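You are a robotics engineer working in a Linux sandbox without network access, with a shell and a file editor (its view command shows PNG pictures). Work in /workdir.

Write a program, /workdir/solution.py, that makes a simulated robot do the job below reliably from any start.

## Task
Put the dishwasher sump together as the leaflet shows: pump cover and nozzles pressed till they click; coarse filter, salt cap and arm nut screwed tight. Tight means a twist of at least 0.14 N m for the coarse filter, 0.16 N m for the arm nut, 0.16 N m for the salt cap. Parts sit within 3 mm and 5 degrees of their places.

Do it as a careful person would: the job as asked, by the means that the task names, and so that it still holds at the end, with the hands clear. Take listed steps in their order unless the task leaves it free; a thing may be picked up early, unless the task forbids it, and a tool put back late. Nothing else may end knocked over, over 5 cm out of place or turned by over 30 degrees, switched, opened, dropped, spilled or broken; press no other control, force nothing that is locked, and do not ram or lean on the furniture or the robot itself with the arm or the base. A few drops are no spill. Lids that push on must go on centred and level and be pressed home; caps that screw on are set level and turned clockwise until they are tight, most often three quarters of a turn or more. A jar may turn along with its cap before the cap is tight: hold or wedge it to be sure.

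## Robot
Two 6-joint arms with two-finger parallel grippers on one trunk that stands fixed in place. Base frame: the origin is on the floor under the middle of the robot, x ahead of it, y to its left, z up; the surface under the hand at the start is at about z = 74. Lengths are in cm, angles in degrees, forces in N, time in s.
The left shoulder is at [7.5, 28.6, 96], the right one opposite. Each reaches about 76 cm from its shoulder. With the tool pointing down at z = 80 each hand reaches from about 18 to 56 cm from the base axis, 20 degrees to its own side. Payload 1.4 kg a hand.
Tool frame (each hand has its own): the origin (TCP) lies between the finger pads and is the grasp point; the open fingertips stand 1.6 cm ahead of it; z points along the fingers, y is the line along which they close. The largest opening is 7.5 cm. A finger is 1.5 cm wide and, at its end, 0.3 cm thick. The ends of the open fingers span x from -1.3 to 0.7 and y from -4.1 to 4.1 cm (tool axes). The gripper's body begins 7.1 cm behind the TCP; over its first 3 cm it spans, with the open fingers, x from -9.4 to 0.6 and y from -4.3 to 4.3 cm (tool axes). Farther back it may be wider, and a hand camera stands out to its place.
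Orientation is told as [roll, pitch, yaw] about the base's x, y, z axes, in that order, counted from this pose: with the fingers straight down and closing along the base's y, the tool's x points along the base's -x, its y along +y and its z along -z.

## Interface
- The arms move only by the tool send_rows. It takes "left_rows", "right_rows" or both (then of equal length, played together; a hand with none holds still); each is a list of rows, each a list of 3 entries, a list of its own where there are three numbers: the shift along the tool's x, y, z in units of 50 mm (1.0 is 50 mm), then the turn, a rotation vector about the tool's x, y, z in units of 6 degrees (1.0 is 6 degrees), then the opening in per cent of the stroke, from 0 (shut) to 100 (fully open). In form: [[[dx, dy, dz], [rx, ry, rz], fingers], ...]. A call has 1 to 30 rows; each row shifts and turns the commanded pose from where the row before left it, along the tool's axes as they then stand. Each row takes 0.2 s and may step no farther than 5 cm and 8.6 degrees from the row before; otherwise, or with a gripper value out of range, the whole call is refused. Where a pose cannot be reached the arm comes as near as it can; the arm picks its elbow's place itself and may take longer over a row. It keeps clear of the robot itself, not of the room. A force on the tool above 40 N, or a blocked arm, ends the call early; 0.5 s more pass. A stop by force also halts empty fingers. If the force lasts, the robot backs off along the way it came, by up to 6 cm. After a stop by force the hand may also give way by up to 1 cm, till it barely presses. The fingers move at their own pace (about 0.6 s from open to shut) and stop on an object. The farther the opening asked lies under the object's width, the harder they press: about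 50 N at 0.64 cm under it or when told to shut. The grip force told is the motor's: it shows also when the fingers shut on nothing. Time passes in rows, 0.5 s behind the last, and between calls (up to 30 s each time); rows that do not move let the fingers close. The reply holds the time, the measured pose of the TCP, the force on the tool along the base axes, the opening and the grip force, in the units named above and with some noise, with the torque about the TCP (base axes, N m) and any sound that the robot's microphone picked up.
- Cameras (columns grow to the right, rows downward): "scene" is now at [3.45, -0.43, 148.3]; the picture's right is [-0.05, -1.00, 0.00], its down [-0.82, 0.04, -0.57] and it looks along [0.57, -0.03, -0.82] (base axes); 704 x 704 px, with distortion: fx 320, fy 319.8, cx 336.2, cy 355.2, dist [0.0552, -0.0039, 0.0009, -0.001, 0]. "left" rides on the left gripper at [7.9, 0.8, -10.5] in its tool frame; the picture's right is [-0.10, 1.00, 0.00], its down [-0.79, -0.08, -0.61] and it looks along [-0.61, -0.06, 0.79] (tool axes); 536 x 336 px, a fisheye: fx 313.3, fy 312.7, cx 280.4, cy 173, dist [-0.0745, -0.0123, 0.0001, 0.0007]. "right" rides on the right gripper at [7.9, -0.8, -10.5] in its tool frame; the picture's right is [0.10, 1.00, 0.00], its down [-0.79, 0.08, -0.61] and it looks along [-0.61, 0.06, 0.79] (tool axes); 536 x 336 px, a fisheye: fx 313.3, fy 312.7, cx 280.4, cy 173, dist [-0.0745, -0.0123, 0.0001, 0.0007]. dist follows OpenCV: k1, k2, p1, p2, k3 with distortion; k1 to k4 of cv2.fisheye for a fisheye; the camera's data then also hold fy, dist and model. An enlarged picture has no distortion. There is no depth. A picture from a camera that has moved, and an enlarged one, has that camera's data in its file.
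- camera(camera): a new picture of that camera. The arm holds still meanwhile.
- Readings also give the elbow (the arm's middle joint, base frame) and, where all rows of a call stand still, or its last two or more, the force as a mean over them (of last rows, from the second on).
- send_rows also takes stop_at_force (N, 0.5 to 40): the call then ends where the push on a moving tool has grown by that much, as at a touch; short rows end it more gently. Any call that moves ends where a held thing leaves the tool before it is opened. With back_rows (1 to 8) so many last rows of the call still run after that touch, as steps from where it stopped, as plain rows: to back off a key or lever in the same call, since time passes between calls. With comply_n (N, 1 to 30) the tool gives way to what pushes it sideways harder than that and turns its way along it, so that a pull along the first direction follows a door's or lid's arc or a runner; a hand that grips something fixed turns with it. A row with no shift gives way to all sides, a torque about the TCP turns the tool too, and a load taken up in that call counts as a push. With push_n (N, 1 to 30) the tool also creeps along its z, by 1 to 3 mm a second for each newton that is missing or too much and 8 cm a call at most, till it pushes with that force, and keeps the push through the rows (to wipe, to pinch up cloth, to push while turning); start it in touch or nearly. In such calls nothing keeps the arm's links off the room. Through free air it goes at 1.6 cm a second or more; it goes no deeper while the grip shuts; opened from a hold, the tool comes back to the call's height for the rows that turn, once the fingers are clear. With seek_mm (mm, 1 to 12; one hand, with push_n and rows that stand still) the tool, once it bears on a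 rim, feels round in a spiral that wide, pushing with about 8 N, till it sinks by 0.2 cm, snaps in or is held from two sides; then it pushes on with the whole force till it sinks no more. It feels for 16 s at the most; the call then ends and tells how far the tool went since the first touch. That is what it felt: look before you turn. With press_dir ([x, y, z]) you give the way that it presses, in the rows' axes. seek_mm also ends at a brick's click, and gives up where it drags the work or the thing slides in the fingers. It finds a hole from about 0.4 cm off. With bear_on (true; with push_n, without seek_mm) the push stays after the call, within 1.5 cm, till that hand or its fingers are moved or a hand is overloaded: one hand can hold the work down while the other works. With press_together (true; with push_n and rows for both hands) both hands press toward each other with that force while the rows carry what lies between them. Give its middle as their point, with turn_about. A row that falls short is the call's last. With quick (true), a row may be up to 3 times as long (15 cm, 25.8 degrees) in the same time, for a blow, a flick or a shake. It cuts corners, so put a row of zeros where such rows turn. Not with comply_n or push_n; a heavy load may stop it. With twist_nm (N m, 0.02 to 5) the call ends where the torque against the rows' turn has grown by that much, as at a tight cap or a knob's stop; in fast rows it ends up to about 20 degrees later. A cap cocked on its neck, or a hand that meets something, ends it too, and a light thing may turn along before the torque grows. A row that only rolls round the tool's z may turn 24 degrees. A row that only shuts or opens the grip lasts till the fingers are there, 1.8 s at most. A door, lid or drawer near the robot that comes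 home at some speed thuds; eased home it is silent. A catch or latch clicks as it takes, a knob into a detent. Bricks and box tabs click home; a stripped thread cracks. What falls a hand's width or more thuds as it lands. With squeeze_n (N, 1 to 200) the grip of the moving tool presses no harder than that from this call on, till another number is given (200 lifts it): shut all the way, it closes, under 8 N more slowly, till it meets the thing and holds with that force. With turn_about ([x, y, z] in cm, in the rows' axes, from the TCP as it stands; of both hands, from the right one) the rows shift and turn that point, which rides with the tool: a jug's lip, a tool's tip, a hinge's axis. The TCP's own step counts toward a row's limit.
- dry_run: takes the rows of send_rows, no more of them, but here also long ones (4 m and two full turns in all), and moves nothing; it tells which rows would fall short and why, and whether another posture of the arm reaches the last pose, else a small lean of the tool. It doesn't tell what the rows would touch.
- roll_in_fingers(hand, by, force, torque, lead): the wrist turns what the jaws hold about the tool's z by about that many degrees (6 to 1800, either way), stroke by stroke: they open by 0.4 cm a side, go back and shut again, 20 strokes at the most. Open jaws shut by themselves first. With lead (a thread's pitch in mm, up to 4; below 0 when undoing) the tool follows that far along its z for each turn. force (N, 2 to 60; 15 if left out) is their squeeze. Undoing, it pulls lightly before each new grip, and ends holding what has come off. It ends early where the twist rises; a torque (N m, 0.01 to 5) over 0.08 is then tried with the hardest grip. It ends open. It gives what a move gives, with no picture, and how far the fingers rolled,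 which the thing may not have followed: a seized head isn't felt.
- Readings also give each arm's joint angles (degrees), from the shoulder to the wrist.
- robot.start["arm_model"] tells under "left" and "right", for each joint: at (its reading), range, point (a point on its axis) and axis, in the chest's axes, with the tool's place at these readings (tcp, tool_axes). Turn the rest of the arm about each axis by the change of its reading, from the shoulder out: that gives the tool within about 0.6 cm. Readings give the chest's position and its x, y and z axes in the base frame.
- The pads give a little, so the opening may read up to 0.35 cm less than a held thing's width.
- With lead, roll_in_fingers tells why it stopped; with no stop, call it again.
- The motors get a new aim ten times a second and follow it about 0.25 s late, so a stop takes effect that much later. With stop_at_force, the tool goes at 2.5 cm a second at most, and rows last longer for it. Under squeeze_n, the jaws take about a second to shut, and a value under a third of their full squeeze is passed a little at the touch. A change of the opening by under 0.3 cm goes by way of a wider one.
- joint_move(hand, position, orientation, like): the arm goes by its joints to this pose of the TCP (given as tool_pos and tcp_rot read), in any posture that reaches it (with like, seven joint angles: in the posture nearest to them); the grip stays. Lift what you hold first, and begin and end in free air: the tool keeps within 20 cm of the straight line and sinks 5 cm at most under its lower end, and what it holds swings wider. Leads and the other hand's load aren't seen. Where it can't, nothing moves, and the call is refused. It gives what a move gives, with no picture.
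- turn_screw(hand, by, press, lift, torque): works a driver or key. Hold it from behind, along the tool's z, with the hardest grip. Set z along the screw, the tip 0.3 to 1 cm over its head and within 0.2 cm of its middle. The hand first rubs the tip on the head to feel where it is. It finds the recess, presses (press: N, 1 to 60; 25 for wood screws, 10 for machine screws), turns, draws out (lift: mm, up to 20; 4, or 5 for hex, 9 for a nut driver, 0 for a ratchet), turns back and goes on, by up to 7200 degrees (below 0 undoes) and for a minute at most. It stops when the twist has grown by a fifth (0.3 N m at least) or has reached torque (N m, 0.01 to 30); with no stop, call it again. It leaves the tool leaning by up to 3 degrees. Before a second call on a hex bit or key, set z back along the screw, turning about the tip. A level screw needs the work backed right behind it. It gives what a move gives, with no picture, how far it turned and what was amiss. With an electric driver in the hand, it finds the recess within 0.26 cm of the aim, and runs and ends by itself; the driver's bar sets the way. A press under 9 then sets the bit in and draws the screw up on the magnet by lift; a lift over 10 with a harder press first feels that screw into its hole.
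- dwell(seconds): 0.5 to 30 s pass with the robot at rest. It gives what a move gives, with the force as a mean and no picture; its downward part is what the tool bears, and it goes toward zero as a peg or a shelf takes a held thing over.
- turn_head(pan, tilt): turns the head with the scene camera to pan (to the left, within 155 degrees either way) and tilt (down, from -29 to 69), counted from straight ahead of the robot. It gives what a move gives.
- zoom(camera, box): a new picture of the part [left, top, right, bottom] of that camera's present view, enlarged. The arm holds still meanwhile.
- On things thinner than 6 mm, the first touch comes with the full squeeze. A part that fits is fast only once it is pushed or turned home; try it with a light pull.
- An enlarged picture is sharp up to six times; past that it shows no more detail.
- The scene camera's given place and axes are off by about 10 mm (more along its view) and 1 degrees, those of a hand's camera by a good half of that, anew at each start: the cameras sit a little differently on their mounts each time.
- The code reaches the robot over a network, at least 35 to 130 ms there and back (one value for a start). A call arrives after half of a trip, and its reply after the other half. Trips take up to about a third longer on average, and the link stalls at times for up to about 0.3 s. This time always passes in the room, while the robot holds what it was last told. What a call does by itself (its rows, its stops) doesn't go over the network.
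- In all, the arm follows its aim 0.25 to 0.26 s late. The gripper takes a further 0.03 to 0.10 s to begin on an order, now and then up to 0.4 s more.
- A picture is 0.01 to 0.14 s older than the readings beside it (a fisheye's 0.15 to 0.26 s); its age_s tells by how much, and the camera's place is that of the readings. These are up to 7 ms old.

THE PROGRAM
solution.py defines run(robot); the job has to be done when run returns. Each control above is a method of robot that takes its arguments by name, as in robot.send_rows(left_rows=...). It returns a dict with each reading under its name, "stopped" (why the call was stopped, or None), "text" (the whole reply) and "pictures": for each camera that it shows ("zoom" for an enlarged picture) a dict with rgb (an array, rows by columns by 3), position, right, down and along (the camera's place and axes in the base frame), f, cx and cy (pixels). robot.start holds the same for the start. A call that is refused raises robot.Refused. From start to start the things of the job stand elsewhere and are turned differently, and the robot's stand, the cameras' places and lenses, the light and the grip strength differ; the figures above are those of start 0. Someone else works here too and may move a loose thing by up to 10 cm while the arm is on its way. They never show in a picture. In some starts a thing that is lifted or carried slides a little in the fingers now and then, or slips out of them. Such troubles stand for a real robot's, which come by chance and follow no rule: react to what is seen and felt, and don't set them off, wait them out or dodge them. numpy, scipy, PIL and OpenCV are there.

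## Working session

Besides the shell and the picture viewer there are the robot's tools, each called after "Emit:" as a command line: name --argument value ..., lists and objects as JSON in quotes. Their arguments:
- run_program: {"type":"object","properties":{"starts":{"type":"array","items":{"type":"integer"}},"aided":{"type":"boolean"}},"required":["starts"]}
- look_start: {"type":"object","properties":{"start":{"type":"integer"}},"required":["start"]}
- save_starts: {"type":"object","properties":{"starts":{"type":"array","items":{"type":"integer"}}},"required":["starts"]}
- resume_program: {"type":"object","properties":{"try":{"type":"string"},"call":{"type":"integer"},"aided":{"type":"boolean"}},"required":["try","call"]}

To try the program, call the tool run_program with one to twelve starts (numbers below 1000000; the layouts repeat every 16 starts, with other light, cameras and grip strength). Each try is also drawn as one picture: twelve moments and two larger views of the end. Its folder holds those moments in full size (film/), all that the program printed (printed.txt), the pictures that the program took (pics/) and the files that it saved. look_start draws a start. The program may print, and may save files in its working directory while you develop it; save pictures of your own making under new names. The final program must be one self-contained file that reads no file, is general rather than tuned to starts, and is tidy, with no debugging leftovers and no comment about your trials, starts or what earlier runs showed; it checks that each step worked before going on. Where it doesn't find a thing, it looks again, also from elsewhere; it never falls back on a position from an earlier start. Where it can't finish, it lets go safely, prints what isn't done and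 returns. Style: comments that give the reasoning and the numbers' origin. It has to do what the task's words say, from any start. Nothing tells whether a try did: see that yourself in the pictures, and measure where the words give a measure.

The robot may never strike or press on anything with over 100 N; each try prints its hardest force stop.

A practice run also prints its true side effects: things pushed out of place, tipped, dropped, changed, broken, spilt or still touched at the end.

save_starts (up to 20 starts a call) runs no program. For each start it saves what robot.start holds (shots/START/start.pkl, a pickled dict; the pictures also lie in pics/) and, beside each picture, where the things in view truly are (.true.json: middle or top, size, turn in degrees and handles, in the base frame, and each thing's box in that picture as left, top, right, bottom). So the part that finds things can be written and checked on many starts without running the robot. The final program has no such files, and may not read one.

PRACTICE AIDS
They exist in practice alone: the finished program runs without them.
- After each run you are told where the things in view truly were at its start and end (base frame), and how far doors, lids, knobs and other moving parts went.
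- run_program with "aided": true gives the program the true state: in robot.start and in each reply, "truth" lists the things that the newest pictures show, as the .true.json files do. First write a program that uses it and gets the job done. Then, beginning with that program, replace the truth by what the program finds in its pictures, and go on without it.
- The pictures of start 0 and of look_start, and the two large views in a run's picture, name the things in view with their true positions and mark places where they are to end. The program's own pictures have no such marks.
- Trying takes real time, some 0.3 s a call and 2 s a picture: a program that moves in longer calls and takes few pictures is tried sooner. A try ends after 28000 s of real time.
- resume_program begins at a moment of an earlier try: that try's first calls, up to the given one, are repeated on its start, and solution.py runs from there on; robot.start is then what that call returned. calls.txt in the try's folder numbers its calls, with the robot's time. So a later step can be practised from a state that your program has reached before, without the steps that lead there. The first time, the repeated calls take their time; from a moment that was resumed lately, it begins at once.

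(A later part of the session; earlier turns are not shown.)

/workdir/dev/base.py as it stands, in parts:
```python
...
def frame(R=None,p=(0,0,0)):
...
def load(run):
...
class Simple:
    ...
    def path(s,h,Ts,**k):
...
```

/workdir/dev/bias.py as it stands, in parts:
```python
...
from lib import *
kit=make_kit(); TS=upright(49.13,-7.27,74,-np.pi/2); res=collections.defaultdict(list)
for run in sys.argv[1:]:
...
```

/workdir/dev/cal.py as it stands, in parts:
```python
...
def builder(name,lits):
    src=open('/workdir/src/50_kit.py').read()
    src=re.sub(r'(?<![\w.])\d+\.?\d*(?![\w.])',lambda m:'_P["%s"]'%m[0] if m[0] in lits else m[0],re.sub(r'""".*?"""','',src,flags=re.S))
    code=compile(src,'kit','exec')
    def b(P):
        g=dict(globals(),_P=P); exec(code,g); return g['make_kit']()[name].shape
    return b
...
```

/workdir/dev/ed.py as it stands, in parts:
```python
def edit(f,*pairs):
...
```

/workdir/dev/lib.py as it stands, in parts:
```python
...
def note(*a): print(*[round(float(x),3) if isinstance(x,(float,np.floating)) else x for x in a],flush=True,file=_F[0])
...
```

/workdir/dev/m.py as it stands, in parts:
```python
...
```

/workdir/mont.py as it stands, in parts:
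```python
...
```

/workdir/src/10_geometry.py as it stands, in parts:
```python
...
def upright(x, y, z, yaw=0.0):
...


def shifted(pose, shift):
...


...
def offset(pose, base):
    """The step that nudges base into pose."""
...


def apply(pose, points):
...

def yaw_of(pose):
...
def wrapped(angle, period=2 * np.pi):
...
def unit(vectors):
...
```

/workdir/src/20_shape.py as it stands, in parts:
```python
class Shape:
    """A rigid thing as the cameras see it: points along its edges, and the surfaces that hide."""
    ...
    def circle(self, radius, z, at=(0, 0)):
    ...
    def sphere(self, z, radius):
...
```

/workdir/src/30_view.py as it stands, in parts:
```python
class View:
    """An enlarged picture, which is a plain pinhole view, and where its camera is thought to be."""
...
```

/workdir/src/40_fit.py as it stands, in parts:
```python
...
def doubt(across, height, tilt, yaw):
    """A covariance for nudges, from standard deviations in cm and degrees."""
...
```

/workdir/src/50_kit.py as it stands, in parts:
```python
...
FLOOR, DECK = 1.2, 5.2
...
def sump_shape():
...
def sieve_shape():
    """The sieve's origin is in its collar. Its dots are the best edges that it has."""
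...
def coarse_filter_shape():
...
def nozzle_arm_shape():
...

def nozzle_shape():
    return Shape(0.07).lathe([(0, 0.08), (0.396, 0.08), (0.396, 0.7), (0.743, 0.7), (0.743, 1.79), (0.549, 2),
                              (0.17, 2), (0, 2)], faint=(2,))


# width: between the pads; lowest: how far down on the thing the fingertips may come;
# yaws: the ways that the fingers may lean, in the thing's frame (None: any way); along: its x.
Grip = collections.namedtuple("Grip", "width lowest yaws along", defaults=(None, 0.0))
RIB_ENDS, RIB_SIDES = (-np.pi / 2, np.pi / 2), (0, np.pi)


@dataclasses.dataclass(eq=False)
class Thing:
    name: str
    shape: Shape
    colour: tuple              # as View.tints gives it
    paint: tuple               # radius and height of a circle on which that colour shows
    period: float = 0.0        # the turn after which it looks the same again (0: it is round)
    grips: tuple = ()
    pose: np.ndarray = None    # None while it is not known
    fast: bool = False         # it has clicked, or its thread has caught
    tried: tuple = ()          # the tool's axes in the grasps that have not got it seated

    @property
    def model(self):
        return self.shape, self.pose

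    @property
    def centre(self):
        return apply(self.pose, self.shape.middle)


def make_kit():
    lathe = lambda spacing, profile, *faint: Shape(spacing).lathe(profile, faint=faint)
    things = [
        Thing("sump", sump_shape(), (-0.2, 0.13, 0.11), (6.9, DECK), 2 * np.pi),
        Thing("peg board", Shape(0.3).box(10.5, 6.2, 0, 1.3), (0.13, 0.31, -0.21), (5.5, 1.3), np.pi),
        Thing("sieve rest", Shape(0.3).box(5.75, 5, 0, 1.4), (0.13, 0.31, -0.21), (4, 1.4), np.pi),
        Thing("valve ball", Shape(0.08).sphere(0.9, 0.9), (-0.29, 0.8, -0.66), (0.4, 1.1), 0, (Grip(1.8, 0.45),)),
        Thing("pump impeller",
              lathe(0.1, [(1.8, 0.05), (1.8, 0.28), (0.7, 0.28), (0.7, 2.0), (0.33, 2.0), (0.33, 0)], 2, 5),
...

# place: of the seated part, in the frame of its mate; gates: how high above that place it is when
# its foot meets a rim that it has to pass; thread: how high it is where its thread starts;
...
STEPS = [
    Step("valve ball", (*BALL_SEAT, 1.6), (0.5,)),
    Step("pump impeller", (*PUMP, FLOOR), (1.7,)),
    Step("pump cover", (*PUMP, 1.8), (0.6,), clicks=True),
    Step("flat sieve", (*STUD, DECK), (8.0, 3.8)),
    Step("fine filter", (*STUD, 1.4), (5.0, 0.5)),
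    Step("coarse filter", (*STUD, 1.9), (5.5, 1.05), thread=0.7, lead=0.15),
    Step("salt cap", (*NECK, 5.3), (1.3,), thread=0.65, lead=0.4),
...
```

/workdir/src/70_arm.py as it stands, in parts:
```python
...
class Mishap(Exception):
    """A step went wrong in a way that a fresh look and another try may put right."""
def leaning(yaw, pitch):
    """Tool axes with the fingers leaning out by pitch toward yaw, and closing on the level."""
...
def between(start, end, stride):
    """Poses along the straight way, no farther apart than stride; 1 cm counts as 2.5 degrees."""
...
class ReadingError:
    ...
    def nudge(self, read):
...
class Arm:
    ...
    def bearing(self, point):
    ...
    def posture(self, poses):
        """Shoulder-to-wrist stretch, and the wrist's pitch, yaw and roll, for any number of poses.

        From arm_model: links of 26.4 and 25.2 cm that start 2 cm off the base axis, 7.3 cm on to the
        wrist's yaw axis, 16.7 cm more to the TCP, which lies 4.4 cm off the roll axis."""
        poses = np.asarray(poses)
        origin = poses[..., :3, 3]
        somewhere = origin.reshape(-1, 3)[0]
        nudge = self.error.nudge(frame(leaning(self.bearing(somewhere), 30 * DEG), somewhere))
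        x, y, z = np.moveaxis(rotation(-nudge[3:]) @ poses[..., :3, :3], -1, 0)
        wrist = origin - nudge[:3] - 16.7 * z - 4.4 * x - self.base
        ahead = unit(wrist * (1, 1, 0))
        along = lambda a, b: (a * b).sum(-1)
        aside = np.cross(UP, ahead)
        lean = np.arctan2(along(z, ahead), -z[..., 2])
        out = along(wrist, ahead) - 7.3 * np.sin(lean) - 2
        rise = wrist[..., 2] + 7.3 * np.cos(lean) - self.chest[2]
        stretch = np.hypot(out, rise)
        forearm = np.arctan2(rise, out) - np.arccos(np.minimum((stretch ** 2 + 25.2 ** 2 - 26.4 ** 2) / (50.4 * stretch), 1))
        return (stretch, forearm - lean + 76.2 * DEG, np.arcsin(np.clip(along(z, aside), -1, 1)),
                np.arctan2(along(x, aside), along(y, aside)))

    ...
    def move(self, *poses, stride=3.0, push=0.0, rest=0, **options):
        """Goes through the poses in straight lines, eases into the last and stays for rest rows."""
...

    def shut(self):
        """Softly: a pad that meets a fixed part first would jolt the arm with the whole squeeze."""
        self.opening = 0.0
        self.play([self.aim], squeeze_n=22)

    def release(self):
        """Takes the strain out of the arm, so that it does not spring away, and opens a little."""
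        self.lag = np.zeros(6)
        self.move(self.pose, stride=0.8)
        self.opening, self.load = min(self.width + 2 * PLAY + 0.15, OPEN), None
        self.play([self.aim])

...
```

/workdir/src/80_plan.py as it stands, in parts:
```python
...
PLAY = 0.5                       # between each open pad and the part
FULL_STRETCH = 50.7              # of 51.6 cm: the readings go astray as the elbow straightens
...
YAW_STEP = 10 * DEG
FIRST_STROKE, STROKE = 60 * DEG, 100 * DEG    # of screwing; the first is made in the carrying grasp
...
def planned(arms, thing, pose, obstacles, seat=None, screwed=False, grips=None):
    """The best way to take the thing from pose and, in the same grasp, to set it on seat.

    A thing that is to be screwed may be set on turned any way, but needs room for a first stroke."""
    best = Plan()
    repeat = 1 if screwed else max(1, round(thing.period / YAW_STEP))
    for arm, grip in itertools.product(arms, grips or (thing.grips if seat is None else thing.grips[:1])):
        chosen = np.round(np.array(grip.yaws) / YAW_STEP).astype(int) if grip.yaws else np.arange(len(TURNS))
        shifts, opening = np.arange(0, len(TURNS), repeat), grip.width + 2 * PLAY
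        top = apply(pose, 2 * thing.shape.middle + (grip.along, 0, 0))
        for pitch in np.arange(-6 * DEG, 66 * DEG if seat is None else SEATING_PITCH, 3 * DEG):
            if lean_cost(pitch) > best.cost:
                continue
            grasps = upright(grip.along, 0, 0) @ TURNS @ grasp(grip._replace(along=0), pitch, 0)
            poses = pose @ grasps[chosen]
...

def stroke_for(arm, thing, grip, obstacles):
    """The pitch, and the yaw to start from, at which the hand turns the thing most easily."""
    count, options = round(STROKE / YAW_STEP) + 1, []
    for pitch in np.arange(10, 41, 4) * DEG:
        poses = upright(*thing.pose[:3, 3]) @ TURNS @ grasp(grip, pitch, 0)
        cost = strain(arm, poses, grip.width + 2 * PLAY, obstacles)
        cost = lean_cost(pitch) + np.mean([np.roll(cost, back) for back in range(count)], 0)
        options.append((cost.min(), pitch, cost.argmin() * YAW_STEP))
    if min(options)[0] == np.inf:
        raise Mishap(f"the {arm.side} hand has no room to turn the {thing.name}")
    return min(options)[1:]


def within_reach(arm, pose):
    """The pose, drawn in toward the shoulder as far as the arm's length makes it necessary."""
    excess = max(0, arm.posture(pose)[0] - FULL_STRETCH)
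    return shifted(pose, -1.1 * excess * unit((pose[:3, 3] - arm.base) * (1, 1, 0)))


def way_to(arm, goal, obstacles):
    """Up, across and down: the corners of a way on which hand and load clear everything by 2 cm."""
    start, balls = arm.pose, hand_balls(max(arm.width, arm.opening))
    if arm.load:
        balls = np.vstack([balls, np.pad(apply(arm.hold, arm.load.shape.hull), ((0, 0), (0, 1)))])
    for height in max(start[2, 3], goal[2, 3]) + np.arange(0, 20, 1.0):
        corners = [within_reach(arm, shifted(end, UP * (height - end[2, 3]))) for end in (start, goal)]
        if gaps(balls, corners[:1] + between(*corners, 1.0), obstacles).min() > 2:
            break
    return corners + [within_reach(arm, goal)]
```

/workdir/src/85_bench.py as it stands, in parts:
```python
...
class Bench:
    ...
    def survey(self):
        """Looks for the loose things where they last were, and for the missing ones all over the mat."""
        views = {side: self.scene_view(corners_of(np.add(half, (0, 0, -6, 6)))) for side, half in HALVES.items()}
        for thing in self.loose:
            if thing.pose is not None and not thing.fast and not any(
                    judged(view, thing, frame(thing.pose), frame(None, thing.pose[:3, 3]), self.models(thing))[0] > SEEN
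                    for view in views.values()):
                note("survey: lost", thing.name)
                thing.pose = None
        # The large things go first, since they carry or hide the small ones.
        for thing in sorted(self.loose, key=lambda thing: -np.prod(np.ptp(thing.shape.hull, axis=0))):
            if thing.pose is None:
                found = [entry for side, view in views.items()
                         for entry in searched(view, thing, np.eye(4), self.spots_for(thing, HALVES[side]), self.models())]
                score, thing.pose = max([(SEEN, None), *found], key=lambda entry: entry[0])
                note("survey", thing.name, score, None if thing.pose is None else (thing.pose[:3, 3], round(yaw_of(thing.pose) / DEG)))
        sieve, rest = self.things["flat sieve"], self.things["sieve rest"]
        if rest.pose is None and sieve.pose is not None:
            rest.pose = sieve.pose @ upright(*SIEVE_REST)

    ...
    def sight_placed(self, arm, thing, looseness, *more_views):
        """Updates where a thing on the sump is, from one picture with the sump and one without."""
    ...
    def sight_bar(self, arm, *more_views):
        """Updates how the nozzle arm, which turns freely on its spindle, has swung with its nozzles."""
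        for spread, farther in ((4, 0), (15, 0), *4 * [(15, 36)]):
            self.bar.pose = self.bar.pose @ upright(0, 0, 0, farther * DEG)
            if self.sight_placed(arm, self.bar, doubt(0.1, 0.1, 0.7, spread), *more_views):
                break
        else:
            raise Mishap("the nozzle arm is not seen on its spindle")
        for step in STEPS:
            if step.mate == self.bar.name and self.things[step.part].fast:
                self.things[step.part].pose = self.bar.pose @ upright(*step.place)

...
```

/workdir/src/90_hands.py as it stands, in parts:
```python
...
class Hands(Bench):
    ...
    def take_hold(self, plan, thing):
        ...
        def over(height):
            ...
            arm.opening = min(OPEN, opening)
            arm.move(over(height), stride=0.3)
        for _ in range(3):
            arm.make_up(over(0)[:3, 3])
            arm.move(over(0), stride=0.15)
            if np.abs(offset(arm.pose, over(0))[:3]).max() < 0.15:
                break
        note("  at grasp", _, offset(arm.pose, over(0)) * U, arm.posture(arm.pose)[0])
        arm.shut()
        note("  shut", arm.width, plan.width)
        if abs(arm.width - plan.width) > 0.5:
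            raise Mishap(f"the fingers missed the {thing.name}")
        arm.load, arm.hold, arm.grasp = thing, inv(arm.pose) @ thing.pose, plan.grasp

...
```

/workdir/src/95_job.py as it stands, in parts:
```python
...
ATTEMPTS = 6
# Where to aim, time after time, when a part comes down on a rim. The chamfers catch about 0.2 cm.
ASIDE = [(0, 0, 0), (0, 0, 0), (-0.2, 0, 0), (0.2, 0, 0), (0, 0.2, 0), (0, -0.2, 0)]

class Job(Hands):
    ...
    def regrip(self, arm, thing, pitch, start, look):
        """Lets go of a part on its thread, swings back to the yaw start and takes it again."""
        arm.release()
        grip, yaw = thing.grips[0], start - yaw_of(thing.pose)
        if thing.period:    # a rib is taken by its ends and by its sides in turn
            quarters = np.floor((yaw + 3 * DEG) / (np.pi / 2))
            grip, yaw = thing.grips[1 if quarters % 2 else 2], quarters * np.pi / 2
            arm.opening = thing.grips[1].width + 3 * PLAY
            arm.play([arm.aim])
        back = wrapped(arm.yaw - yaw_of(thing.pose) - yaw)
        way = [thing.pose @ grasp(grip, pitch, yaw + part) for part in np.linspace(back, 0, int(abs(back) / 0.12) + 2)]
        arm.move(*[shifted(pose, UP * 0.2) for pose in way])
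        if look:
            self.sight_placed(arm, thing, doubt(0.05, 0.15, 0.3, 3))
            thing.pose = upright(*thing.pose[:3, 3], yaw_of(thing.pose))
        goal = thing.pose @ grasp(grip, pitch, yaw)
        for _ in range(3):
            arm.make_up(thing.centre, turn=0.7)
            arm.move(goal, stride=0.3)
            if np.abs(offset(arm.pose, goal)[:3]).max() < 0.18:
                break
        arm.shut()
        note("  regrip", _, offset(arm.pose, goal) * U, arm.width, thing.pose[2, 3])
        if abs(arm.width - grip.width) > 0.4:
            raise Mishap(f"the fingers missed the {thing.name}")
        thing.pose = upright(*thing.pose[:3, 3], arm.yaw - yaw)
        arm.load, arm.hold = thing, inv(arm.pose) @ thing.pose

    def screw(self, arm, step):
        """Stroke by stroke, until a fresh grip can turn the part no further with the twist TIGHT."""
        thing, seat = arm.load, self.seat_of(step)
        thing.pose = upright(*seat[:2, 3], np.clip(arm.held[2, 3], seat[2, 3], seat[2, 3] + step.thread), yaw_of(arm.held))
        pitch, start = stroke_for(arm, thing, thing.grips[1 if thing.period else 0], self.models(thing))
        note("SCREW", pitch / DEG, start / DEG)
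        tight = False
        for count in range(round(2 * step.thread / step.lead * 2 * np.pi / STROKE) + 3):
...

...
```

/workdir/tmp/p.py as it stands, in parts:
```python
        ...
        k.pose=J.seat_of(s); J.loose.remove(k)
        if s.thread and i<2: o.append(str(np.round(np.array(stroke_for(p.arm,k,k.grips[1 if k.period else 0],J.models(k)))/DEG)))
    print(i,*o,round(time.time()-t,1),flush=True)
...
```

```bash
cd /workdir && sed -i 's/upright(49.13,-7.27,74/upright(48.98,-7.23,74/; s/res\[k.name.rstrip(. 12.),run\[-7:\]\]/res[k.name.rstrip(" 12")]/' dev/bias.py && (python dev/bias.py 018_start15 018_start16 018_start19 018_start24 > tmp/b0.txt & python dev/bias.py 018_start26 018_start33 018_start43 018_start46 > tmp/b1.txt; wait); cat tmp/b0.txt tmp/b1.txt | sort
```

```text
arm nut 6 [-0.05 -0.04  0.04  0.76  0.77  0.56  1.  ] [0.1  0.05 0.08]
arm nut 8 [ 0.   -0.01  0.01  0.8   0.78  0.44  0.5 ] [0.06 0.02 0.05]
coarse filter 28 [ 0.03 -0.03 -0.08  0.72  0.71  0.49  0.  ] [0.06 0.05 0.05]
coarse filter 32 [-0.01  0.01 -0.05  0.74  0.71  0.43  0.  ] [0.06 0.05 0.05]
fine filter 12 [-0.01 -0.03  0.02  0.8   0.73  0.34  0.5 ] [0.06 0.05 0.07]
fine filter 12 [-0.04 -0.    0.04  0.88  0.82  0.37  1.  ] [0.06 0.05 0.05]
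flat sieve 12 [ 0.03 -0.65  0.05  0.87  0.83  1.03  1.  ] [0.14 0.04 0.09]
flat sieve 13 [-0.   -0.67  0.01  0.83  0.81  0.9   1.  ] [0.11 0.07 0.08]
nozzle arm 12 [-0.07 -0.02  0.02  0.91  0.81  0.66  1.  ] [0.16 0.04 0.04]
nozzle arm 9 [-0.04 -0.    0.03  0.93  0.78  0.42  0.  ] [0.09 0.04 0.03]
pump cover 8 [-0.01  0.01 -0.02  0.77  0.77  0.29  1.  ] [0.04 0.03 0.03]
pump cover 8 [-0.03 -0.02 -0.    0.76  0.8   0.3   0.  ] [0.03 0.03 0.03]
pump impeller 8 [-0.01  0.   -0.03  0.77  0.79  0.45  0.  ] [0.02 0.02 0.04]
pump impeller 9 [-0.    0.01 -0.01  0.74  0.78  0.46  1.  ] [0.03 0.03 0.03]
salt cap 8 [ 0.03  0.   -0.01  0.88  0.76  0.3   0.  ] [0.03 0.03 0.06]
salt cap 8 [ 0.04 -0.02 -0.    0.89  0.8   0.4   0.  ] [0.03 0.03 0.03]
thrust ring 13 [ 0.02 -0.01  0.05  0.68  0.78  0.23  0.  ] [0.05 0.03 0.04]
thrust ring 13 [0.05 0.   0.   0.69 0.73 0.35 0.  ] [0.06 0.04 0.04]
valve ball 8 [-0.01 -0.    0.04  0.94  0.79  0.28  3.5 ] [0.06 0.03 0.04]
valve ball 8 [0.02 0.02 0.03 0.95 0.81 0.48 1.  ] [0.07 0.02 0.05]
```

```bash
cd /workdir && cp -r src tmp/src_018 && python - <<'E'
import sys; sys.path.insert(0,'dev')
from ed import *
# ---- kit
between('50_kit.py','def nozzle_shape','# place: of the seated part','''def nozzle_shape():
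    return Shape(0.07).lathe([(0, 0.08), (0.388, 0.08), (0.388, 0.7), (0.736, 0.7), (0.736, 1.78), (0.544, 1.99),
                              (0.17, 1.99), (0, 1.99)], faint=(2,))


# A way to take an upright thing. width: between the pads; lowest: how far down on the thing the
# fingertips may come; yaws: the ways that the fingers may lean, in the thing's frame (None: any
# way); along: the thing's x at the pads; seats: whether the fingers leave room for seating it.
Grip = collections.namedtuple("Grip", "width lowest yaws along seats", defaults=(None, 0.0, True))
RIB_ENDS, RIB_SIDES = (-np.pi / 2, np.pi / 2), (0, np.pi)

# A way to take a thing however it lies. height: the thing's z at the pads; across: the thing's
# axis along which they close ("r": any diameter).
Clamp = collections.namedtuple("Clamp", "width height across along", defaults=("r", 0.0))


@dataclasses.dataclass(eq=False)
class Thing:
    name: str
    shape: Shape
    colour: tuple              # as View.tints gives it
    paint: tuple               # radius and height of a circle on which that colour shows
    period: float = 0.0        # the turn after which it looks the same again (0: it is round)
    grips: list = ()
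    clamps: list = ()
    pose: np.ndarray = None    # None while it is not known
    stray: bool = False        # it may lie anywhere and any way up
    fast: bool = False         # it has clicked, or its thread has caught
    tried: tuple = ()          # the tool's axes in the grasps that have not got it seated
    backdrop: dict = None      # the last scene pictures in which it stood where it was expected

    @property
    def model(self):
        return self.shape, self.pose

    @property
    def centre(self):
        return apply(self.pose, self.shape.middle)


def make_kit():
    def lathe(spacing, profile, *faint):
        return Shape(spacing).lathe(profile, faint=faint)

    impeller = lathe(0.1, [(1.8, 0.05), (1.8, 0.28), (0.7, 0.28), (0.7, 2), (0.33, 2), (0.33, 0.05), (1.8, 0.05)], 2, 6)
    cover = lathe(0.15, [(2.88, 0.1), (2.88, 1.86), (2.78, 1.98), (0, 1.98)]).circle(2.88, 1.66).box(1.78, 0.24, 1.98, 3.1)
    fine = lathe(0.15, [(2.46, 0.16), (2.46, 5.02), (2.835, 5.02), (2.835, 6), (2.248, 6), (2.025, 5.81), (2.025, 0)], 1, 6)
    cap = lathe(0.12, [(2.448, 0.03), (2.448, 1.31), (2.438, 1.647), (2.29, 1.8), (0, 1.8)])
    ring = lathe(0.1, [(1.3, 0.08), (1.3, 0.8), (0.733, 0.8), (0.733, 0)], 3)
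    nut = lathe(0.1, [(1.494, 0.477), (1.494, 1.5), (0.533, 1.5), (0.533, 0)], 3)
    things = [
        Thing("sump", sump_shape(), (-0.2, 0.13, 0.11), (6.9, DECK), 2 * np.pi),
        Thing("peg board", Shape(0.3).box(10.5, 6.2, 0, 1.3), (0.13, 0.31, -0.21), (5.5, 1.3), np.pi),
        Thing("sieve rest", Shape(0.3).box(5.75, 5, 0, 1.4), (0.13, 0.31, -0.21), (4, 1.4), np.pi),
        Thing("valve ball", Shape(0.08).sphere(0.9, 0.9), (-0.29, 0.8, -0.66), (0.4, 1.1), 0,
              [Grip(1.8, 0.45)], [Clamp(1.8, 0.9)]),
        Thing("pump impeller", impeller, (0.11, 0.15, 0.07), (1.2, 0.5), 0,
              [Grip(1.4, 1.25)], [Clamp(1.4, 1.4), Clamp(3.6, 0.2)]),
        Thing("pump cover", cover, (0.43, 0.14, 0.09), (2.3, 1.93), np.pi,
              [Grip(3.6, 2.15, RIB_ENDS), Grip(5.8, 0.5, seats=False)], [Clamp(5.8, 1.1), Clamp(3.6, 2.6, "x")]),
        Thing("flat sieve", sieve_shape(), (-0.4, 0.16, 0.09), (5, 0.28), 2 * np.pi,
              [Grip(5.9, 0.45)], [Clamp(5.9, 0.9)]),
        Thing("fine filter", fine, (-0.27, -0.34, 0.6), (2.5, 6), 0,
              [Grip(5.67, 5.25)], [Clamp(4.92, 3.2), Clamp(4.92, 1), Clamp(5.67, 5.5)]),
        Thing("coarse filter", coarse_filter_shape(), (-0.28, 0.1, 0.15), (1.6, 6), np.pi,
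              [Grip(3.95, 6.35, RIB_ENDS), Grip(0.75, 6.35, RIB_SIDES), Grip(4.8, 5.15, seats=False)],
              [Clamp(3.6, 3.7), Clamp(3.6, 1), Clamp(4.8, 5.75), Clamp(0.75, 6.8, "y")]),
        Thing("salt cap", cap, (-0.03, -0.42, 0.15), (1.7, 1.8), 0,
              [Grip(4.9, 0.4)], [Clamp(4.9, 0.9), Clamp(1.8, 0.9, "z")]),
        Thing("thrust ring", ring, (0.51, 0.15, 0.09), (1.03, 0.8), 0,
              [Grip(2.55, 0.15)], [Clamp(2.55, 0.5), Clamp(0.8, 0.4, "z")]),
        Thing("nozzle arm", nozzle_arm_shape(), (0.18, 0.11, 0.15), (1.05, 1.9), np.pi, [Grip(3.25, 1.45)],
              [Clamp(3.3, 1, "y"), Clamp(2, 1, "z"), Clamp(2.45, 0.75, "y", -3), Clamp(2.45, 0.75, "y", 3),
               Clamp(1.3, 0.75, "z", -3), Clamp(1.3, 0.75, "z", 3)]),
        Thing("arm nut", nut, (-0.67, 0.13, 0.16), (1.0, 1.5), 0,
              [Grip(3.0, 0.45)], [Clamp(3.0, 0.9), Clamp(1.5, 0.75, "z")])]
    for name, colour in (("yellow", (0.3, 0.31, -1.03)), ("green", (-0.07, -0.44, -0.34))):
        things += [Thing(f"{name} nozzle {number}", nozzle_shape(), colour, (0.5, 1.7), 0,
                         [Grip(1.5, 0.9)], [Clamp(1.5, 1.3), Clamp(1.95, 1, "z")]) for number in (1, 2)]
    return {thing.name: thing for thing in things}


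''')
edit('50_kit.py','(5.5, 1.05), thread=0.7, lead=0.15)','(5.5, 1.05), thread=0.7, lead=0.3)')
# ---- arm
edit('70_arm.py','''        nudge = self.error.nudge(frame(leaning(self.bearing(somewhere), 30 * DEG), somewhere))
''','''        nudge = self.error.nudge(poses if poses.ndim == 2 else frame(leaning(self.bearing(somewhere), 0.5), somewhere))
''')
between('70_arm.py','    def shut(self):','    def release','''    def shut(self, pose):
        """Softly: a pad that meets a fixed part first would jolt the arm with the whole squeeze.

        Even so the joints' friction is shaken loose, and the arm goes right to its aim."""
        self.opening, self.lag = 0.0, np.zeros(6)
        self.move(pose, rest=1, squeeze_n=22)

''')
between('80_plan.py','def within_reach','def way_to','''def within_reach(arm, pose, spare=0.0):
    """The pose, drawn in toward the shoulder until the arm has this much of its length to spare."""
    for _ in range(3):
        excess = max(0, arm.posture(pose)[0] + spare - FULL_STRETCH)
        pose = shifted(pose, -excess * unit((pose[:3, 3] - arm.base) * (1, 1, 0)))
    return pose


''')
edit('80_plan.py','''        corners = [within_reach(arm, shifted(end, UP * (height - end[2, 3]))) for end in (start, goal)]
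''','''        corners = [within_reach(arm, shifted(end, UP * (height - end[2, 3])), 2.5 if arm.astray else 0.5)
                   for end in (start, goal)]
''','''grips or (thing.grips if seat is None else thing.grips[:1])):''','''grips or [grip for grip in thing.grips if grip.seats or seat is None]):''')
edit('90_hands.py','        arm.shut()\n        note("  shut", arm.width, plan.width)','        arm.shut(over(0))\n        note("  shut", arm.width, plan.width, offset(arm.pose, over(0))[:3])')
edit('95_job.py','        arm.shut()\n','        arm.shut(goal)\n',
'''            grip, yaw = thing.grips[1 if quarters % 2 else 2], quarters * np.pi / 2
            arm.opening = thing.grips[1].width + 3 * PLAY
''','''            arm.opening = grip.width + 3 * PLAY
            grip, yaw = thing.grips[0 if quarters % 2 else 1], quarters * np.pi / 2
''','thing.grips[1 if thing.period else 0], self.models','self.models',
'''# Where to aim, time after time, when a part comes down on a rim. The chamfers catch about 0.2 cm.
ASIDE = [(0, 0, 0), (0, 0, 0), (-0.2, 0, 0), (0.2, 0, 0), (0, 0.2, 0), (0, -0.2, 0)]''','''# Where to aim, time after time, when a part comes down on a rim. The chamfers catch about 0.15 cm.
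ASIDE = 0.15 * np.array([(0, 0, 0), (0, 0, 0), (1, 0, 0), (-1, 0, 0), (0, 1, 0), (0, -1, 0), (0, 0, 0)])''')
edit('80_plan.py','def stroke_for(arm, thing, grip, obstacles):','def stroke_for(arm, thing, obstacles):','    count, options = round(STROKE / YAW_STEP) + 1, []','    grip, count, options = thing.grips[0], round(STROKE / YAW_STEP) + 1, []')
between('85_bench.py','        for spread, farther in ((4, 0)','        for step in STEPS:\n            if step.mate == self.bar','''        spread = 4
        for _ in range(9):
            before = yaw_of(self.bar.pose)
            if not self.sight_placed(arm, self.bar, doubt(0.1, 0.1, 0.7, spread), *more_views):
                # Look for it more widely, and then farther round.
                self.bar.pose, spread = self.bar.pose @ upright(0, 0, 0, 36 * DEG * (spread > 4)), 15
            elif abs(wrapped(yaw_of(self.bar.pose) - before)) < 2 * DEG:
                break
            else:
                self.robot.dwell(seconds=2)    # it may be swinging still
            more_views = ()
        else:
            raise Mishap("the nozzle arm is not seen at rest on its spindle")
''')
E
sed -i 's/k,k.grips\[1 if k.period else 0\],J.models/k,J.models/' tmp/p.py; python dev/m.py '018*' 'stroke' 0 0 '' | awk '/^--/{if($2!=r){print r,s; s=""; r=$2}} /^stroke/{s=s" "int($2)} END{print r,s}'; python - <<'E'
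import sys; sys.path.insert(0,'/workdir/dev')
from base import *
L=load('/workdir/runs/018_start43'); S=set()
for n,name,k,r in L[:120]:
    if name=='zoom':
        b=k['box']; S.add((k['camera'],(b[2]-b[0])//50*50,(b[3]-b[1])//50*50,cv2.imread(r['pictures']['zoom']['file']).shape,round(r['pictures']['zoom']['f'],-2)))
print(sorted(S))
print([ (n,r['pictures']['zoom']['file'][-16:]) for n,name,k,r in L[440:464] if name=='zoom' and k['camera']=='scene'])
E
```

```text
 
018_start15  69 90 89 89 90 84 0 99 99 99 99 85 0 99 99 99 99 99 99 99 99 99 99 99 99 99 99 99 99 99 99 99 99 98 17 0
018_start16  90 90 89 90 90 45 0 98 99 99 99 83 0 99 99 99 99 99 99 99 99 99 99 99 99 99 99 99 99 99 99 99 99 99 59 0
018_start19  53 89 90 89 90 89 8 0 99 99 99 99 84 0 99 99 99 99 99 99 99 99 99 99 99 99 99 99 99 99 99 99 99 99 98 13 0
018_start24  81 89 90 90 90 71 0 99 99 99 99 82 0 98 98 99 98 99 99 99 99 99 99 99 99 98 99 99 99 99 98 98 99 98 13 0
018_start26  17 18 89 90 89 90 82 0 98 99 99 98 84 0 99 99 99 99 99 99 99 99 99 99 99 99 99 99 98 99 98 99 99 99 98 21 0
018_start33  68 89 90 90 89 89 2 0 99 99 99 99 82 0 99 98 99 99 98 99 98 98 99 99 99 99 99 99 98 99 99 99 99 99 98 14 0
018_start43  13 90 90 90 90 90 49 0 99 99 99 99 81 0
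018_start46  17 89 90 90 90 90 25 0 99 98 98 99 86 0 99 100 100 99 99 99 100 99 99 99 99 99 99 99 99 99 99 99 100 99 98 7 0
[('left', 100, 100, (536, 536, 3), 1000.0), ('left', 150, 150, (536, 536, 3), 800.0), ('left', 150, 150, (536, 536, 3), 1000.0), ('left', 250, 250, (536, 536, 3), 500.0), ('left', 300, 300, (536, 536, 3), 400.0), ('left', 350, 300, (536, 536, 3), 300.0), ('left', 400, 300, (536, 536, 3), 200.0), ('left', 450, 300, (536, 536, 3), 200.0), ('right', 50, 50, (536, 536, 3), 1700.0), ('right', 50, 50, (536, 536, 3), 1800.0), ('right', 100, 100, (536, 536, 3), 1200.0), ('right', 100, 100, (536, 536, 3), 1500.0), ('right', 250, 250, (536, 536, 3), 500.0), ('right', 300, 300, (536, 536, 3), 400.0), ('right', 350, 300, (536, 536, 3), 300.0), ('right', 400, 300, (536, 536, 3), 200.0), ('right', 450, 300, (536, 536, 3), 200.0), ('scene', 100, 100, (704, 704, 3), 1600.0), ('scene', 250, 250, (704, 704, 3), 700.0), ('scene', 400, 400, (704, 704, 3), 500.0)]
[(444, 'ics/490_zoom.png'), (445, 'ics/491_zoom.png'), (461, 'ics/507_zoom.png'), (462, 'ics/508_zoom.png'), (463, 'ics/509_zoom.png')]
```

```bash
cd /workdir && ls -la . src dev && wc -l src/*.py && cat solution.py && cat dev/lib.py dev/base.py dev/ed.py
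```

```text
.:
total 48
drwxr-xr-x 10 agent agent 4096 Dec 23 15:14 .
drwxr-xr-x 22 root  root  4096 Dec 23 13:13 ..
drwxr-xr-x  2 agent agent 4096 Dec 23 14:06 __pycache__
drwxr-xr-x  3 agent agent 4096 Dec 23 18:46 dev
-rw-r--r--  1 agent agent  745 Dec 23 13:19 mont.py
drwxr-xr-x  2 agent agent 4096 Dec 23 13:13 pics
drwxr-xr-x 46 agent agent 4096 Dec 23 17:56 runs
drwxr-xr-x 18 agent agent 4096 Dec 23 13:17 shots
-rw-r--r--  1 agent agent  106 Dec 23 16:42 solution.py
drwxr-xr-x  2 agent agent 4096 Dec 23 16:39 src
drwxr-xr-x  3 agent agent 4096 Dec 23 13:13 start0
drwxr-xr-x  3 agent agent 4096 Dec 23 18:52 tmp

dev:
total 84
drwxr-xr-x  3 agent agent 4096 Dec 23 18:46 .
drwxr-xr-x 10 agent agent 4096 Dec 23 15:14 ..
drwxr-xr-x  2 agent agent 4096 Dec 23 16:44 __pycache__
-rw-r--r--  1 agent agent 3859 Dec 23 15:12 base.py
-rw-r--r--  1 agent agent 1319 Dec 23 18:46 bias.py
-rw-r--r--  1 agent agent 1295 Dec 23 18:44 bias2.py
-rw-r--r--  1 agent agent 3316 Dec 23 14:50 cal.py
-rw-r--r--  1 agent agent 1086 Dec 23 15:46 cal2.py
-rw-r--r--  1 agent agent  495 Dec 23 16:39 ed.py
-rw-r--r--  1 agent agent 1511 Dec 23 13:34 fingercal.py
-rw-r--r--  1 agent agent 2806 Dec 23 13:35 fingercal2.py
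-rw-r--r--  1 agent agent  106 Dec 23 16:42 full.py
-rw-r--r--  1 agent agent 1112 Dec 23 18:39 l.py
-rw-r--r--  1 agent agent 3728 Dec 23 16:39 lib.py
-rw-r--r--  1 agent agent  800 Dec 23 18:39 m.py
-rw-r--r--  1 agent agent  578 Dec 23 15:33 n.py
-rw-r--r--  1 agent agent 5196 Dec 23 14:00 partcal.py
-rw-r--r--  1 agent agent  788 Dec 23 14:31 plot.py
-rw-r--r--  1 agent agent  586 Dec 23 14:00 sceneviews.py
-rw-r--r--  1 agent agent 4049 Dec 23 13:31 sumpcal.py

src:
total 124
drwxr-xr-x  2 agent agent  4096 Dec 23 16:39 .
drwxr-xr-x 10 agent agent  4096 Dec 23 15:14 ..
-rw-r--r--  1 agent agent  1683 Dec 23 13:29 10_geometry.py
-rw-r--r--  1 agent agent  6959 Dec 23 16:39 20_shape.py
-rw-r--r--  1 agent agent  6790 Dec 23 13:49 30_view.py
-rw-r--r--  1 agent agent  5098 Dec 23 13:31 40_fit.py
-rw-r--r--  1 agent agent  9457 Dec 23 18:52 50_kit.py
-rw-r--r--  1 agent agent  4782 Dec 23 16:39 60_search.py
-rw-r--r--  1 agent agent 13510 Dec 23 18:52 70_arm.py
-rw-r--r--  1 agent agent  8646 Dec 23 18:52 80_plan.py
-rw-r--r--  1 agent agent 10142 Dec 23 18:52 85_bench.py
-rw-r--r--  1 agent agent  8768 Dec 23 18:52 90_hands.py
-rw-r--r--  1 agent agent 15387 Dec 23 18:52 95_job.py
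   67 src/10_geometry.py
  145 src/20_shape.py
  120 src/30_view.py
  100 src/40_fit.py
  157 src/50_kit.py
   86 src/60_search.py
  260 src/70_arm.py
  152 src/80_plan.py
  183 src/85_bench.py
  169 src/90_hands.py
  302 src/95_job.py
 1741 total
import sys; sys.path.insert(0,'/workdir/dev')
from lib import *
def run(robot):
    make(Job,robot).run()
import sys,contextlib,itertools,collections,functools,dataclasses; sys.path.insert(0,'/workdir/dev'); sys.path.insert(0,'/workdir')
from base import *
from mont import mont
from scipy.spatial.transform import Rotation
from scipy.linalg import block_diag
_F=[None]
def note(*a): print(*[round(float(x),3) if isinstance(x,(float,np.floating)) else x for x in a],flush=True,file=_F[0])
U=np.array([1,1,1,57.3,57.3,57.3])
for _f in sorted(glob.glob('/workdir/src/*.py')): exec(compile(open(_f).read(),_f,'exec'))
def told(p): return frame(Rotation.from_matrix(np.array([p['right'],p['down'],p['along']]).T).as_matrix(),p['position'])
def rgbpic(p): p=dict(p); p['rgb']=cv2.imread(p['file'])[...,::-1].copy(); return p
def draw(v,pts,col=(0,0,255),im=None,s=1):
    if im is None: im=cv2.resize(v.rgb[...,::-1].copy(),None,fx=s,fy=s,interpolation=cv2.INTER_CUBIC)
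    for u in v.pixels(pts): cv2.circle(im,tuple(np.clip(((u+.5)*s-.5)*16,-1e6,1e6).astype(int).tolist()),10,col,-1,cv2.LINE_AA,4)
    return im
_n=[0]; _R=[None]
def dump(views,thing,fit,others):
    if _R[0] is None: return
    for v in views:
        _n[0]+=1
        im=draw(v,v.edges([(thing.shape,fit.pose)],others)[0]); cv2.drawContours(im,cv2.findContours(v.blind,cv2.RETR_LIST,cv2.CHAIN_APPROX_SIMPLE)[0],-1,(255,128,0),1)
        cv2.imwrite(f'fit_{_R[0].n:04d}_{_n[0]:03d}_{thing.name.replace(" ","")}.jpg',im)
        with open('fits.pkl','ab') as f: pickle.dump(dict(n=_R[0].n,k=_n[0],name=thing.name,png=cv2.imencode('.png',v.rgb)[1],f=v.f,c=v.centre,pose=v.pose,blind=cv2.imencode('.png',v.blind)[1],fit=tuple(fit),others={t.name:t.pose for t in _R[0].job.things.values() if t.pose is not None and t is not thing}),f)
def fits(run):
    if not os.path.exists(run+'/fits.pkl'): return
    with open(run+'/fits.pkl','rb') as f:
        while True:
            try: yield pickle.load(f)
            except EOFError: return
def viewof(d):
    v=View(dict(rgb=cv2.imdecode(d['png'],1),f=d['f'],cx=d['c'][0]+.5,cy=d['c'][1]+.5),d['pose']); v.blind=cv2.imdecode(d['blind'],0); return v
def checkpoint(J,tag):
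    d=dict(eye=J.eye,lens=J.lens,things={n:t.pose for n,t in J.things.items()},loose=[t.name for t in J.loose],fast=[t.name for t in J.things.values() if t.fast],left=J.left,arms={h:{k:(v.name if k=='load' and v else v) for k,v in a.__dict__.items() if k not in('robot','reply')} for h,a in J.arms.items()})
    pickle.dump(d,open(f'ck_{J.robot.n}.pkl','wb')); note('CK',J.robot.n,tag,'t=%.0f cpu=%.0f sim=%.0f'%(time.time()-J.t0,time.process_time(),J.robot.last.get('time_s',0)))
def make(cls,robot,resume=None):
    R=Logged(robot); _R[0]=R; _F[0]=open('notes.txt','w')
    if resume:
        st=pickle.load(open('/workdir/shots/0/start.pkl','rb')); R.start={**st,**{k:v for k,v in robot.start.items() if k!='pictures'}}
    J=cls(R); R.job=J; J.t0=time.time()
    if resume:
        d=pickle.load(open(glob.glob(f'/workdir/runs/{resume[0]}*/ck_{resume[1]}.pkl')[0],'rb')); R.n=resume[1]; J.eye,J.lens=d['eye'],d['lens']
        for n,p in d['things'].items(): J.things[n].pose=p
        J.loose=[J.things[n] for n in d['loose']]; J.left=d['left']
        for n in d['fast']: J.things[n].fast=True
        for h,a in J.arms.items():
            a.__dict__.update(d['arms'][h]); a.load=a.load and J.things[a.load]
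    return J
def extra(r): return [l for l in r['text'].split('\n') if not l.startswith(('left_','right_','time_s','chest','head','left joints','right joints','stops so far'))]

def truth(r,thing):
    T=[t for t in r.get("truth",[]) if thing.name.startswith(t["name"])]
    if thing.pose is not None: T=sorted(T,key=lambda t:norm(t['centre']-thing.centre))[:1]
    return [(t["centre"], t["foot_top_z"], t["tilt"], t["yaw"]) for t in T]
import cv2, numpy as np, time, os, sys, pickle, json, glob
from scipy.spatial.transform import Rotation as Rot
np.set_printoptions(precision=2,suppress=True,linewidth=170)
R0=np.diag([-1.,1,-1])
def rot(rpy): return Rot.from_euler('xyz',rpy,degrees=True).as_matrix()@R0
def expm(v): return cv2.Rodrigues(np.asarray(v,float))[0]
def logm(R): return Rot.from_matrix(R).as_rotvec()
def frame(R=None,p=(0,0,0)):
    T=np.eye(4)
    if R is not None: T[:3,:3]=R[:3,:3]
    T[:3,3]=p; return T
inv=np.linalg.inv
class Logged:
    """logs every call and reply (without rgb)"""
    def __init__(s,robot):
        s.r=robot; s.start=robot.start; s.Refused=robot.Refused; s.f=open('log.pkl','wb'); s.n=0; s.put('start',{},robot.start)
    def put(s,name,k,r):
        r=dict(r); r['pictures']={c:{a:b for a,b in p.items() if a!='rgb'} for c,p in r.get('pictures',{}).items()}
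        pickle.dump((s.n,name,k,r),s.f); s.f.flush()
    def __getattr__(s,name):
        def f(**k):
            r=getattr(s.r,name)(**k); s.last=r; s.n+=1; s.put(name,k,r); return r
        return f
def load(run):
    L=[]
    with open(run+'/log.pkl','rb') as f:
        while True:
            try: L.append(pickle.load(f))
            except EOFError: break
    files=sorted(glob.glob(run+'/pics/*.png'),key=lambda x:int(os.path.basename(x).split('_')[0]))
    n=sum(len(e[3]['pictures']) for e in L[1:])
    files=files[len(files)-n:]; i=0
    for e in L[1:]:
        for p in e[3]['pictures'].values():
            p['file']=files[i]; i+=1
    return L
class Kin:
    def __init__(s,start,h):
        m=start['arm_model'][h]; j=[0,1,3,4,5,6]; c=np.array(start['chest position'])
        s.at=np.radians(m['at'])[j]; s.rng=np.radians(m['range'])[j]; s.pt=np.array(m['point'])[j]+c
        s.ax=np.array(m['axis'])[j]; s.ax/=np.linalg.norm(s.ax,axis=1)[:,None]
        u,_,v=np.linalg.svd(np.array(m['tool_axes']).T); s.T0=frame(u@v,np.array(m['tcp'])+c)
    def fk(s,q,jac=False):
        T=np.eye(4); A=[];P=[]
        for a,p,d in zip(s.ax,s.pt,q-s.at):
            A.append(T[:3,:3]@a); P.append(T[:3,:3]@p+T[:3,3]); R=expm(a*d); T=T@frame(R,p-R@p)
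        T=T@s.T0
        if not jac: return T
        A=np.array(A); return T,np.vstack([np.cross(A,T[:3,3]-np.array(P)).T,A.T])
    def ik(s,G,q):
        q=np.array(q)
        for i in range(40):
            T,J=s.fk(q,True); e=np.r_[G[:3,3]-T[:3,3],20*logm(G[:3,:3]@T[:3,:3].T)]; J[3:]*=20
            if np.abs(e).max()<1e-4: break
            d=np.linalg.solve(J.T@J+0.05*np.eye(6),J.T@e); q=np.clip(q+d*min(1,0.4/np.abs(d).max()),*s.rng.T)
        return q,np.linalg.norm(e)
class Simple:
    def __init__(s,robot):
        s.r=Logged(robot); s.last=robot.start; s.kin={h:Kin(robot.start,h) for h in('left','right')}; s.cmd={h:s.pose(h) for h in s.kin}; s.g={h:100 for h in s.kin}
    def pose(s,h): return frame(rot(s.last[h+'_tcp_rot']),s.last[h+'_tool_pos'])
    def q(s,h): return np.radians(s.last[h+'_joint angles'])[[0,1,3,4,5,6]]
    def path(s,h,Ts,**k):
        for i in range(0,len(Ts),30):
            rows=[]
            for T in Ts[i:i+30]:
                D=inv(s.cmd[h])@T; s.cmd[h]=T; rows.append([list(D[:3,3]/5),list(np.degrees(logm(D[:3,:3]))/6),s.g[h]])
            s.last=s.r.send_rows(**{h+'_rows':rows},**k)
            if s.last['stopped']: print('STOPPED',s.last['stopped']); s.cmd[h]=s.pose(h); break
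        return s.last
    def go(s,h,G,step=2.5,**k):
        A=s.cmd[h]; rv=logm(A[:3,:3].T@G[:3,:3]); d=G[:3,3]-A[:3,3]
        n=int(max(np.linalg.norm(d)/step,np.degrees(np.linalg.norm(rv))/7))+1
        return s.path(h,[frame(A[:3,:3]@expm(rv*t),A[:3,3]+d*t) for t in np.arange(1,n+1)/n],**k)
def tool(h,p,tilt,roll):
    b=np.array([6,30 if h=='left' else -30]); az=np.arctan2(p[1]-b[1],p[0]-b[0])
    return frame(expm([0,0,az])@expm([0,-np.radians(tilt),0])@expm([0,0,np.radians(roll)])@R0,p)
def edit(f,*pairs):
    f='/workdir/src/'+f if '/' not in f else f
    s=open(f).read()
    for a,b in zip(pairs[::2],pairs[1::2]):
        assert s.count(a)==1,(f,a,s.count(a))
        s=s.replace(a,b)
    open(f,'w').write(s)
def between(f,a,b,new):
    """replaces from a up to (not including) b"""
    f='/workdir/src/'+f if '/' not in f else f
    s=open(f).read(); assert s.count(a)==1,(a,s.count(a)); i=s.index(a); j=s.index(b,i+1) if b else len(s)
    open(f,'w').write(s[:i]+new+s[j:])
```

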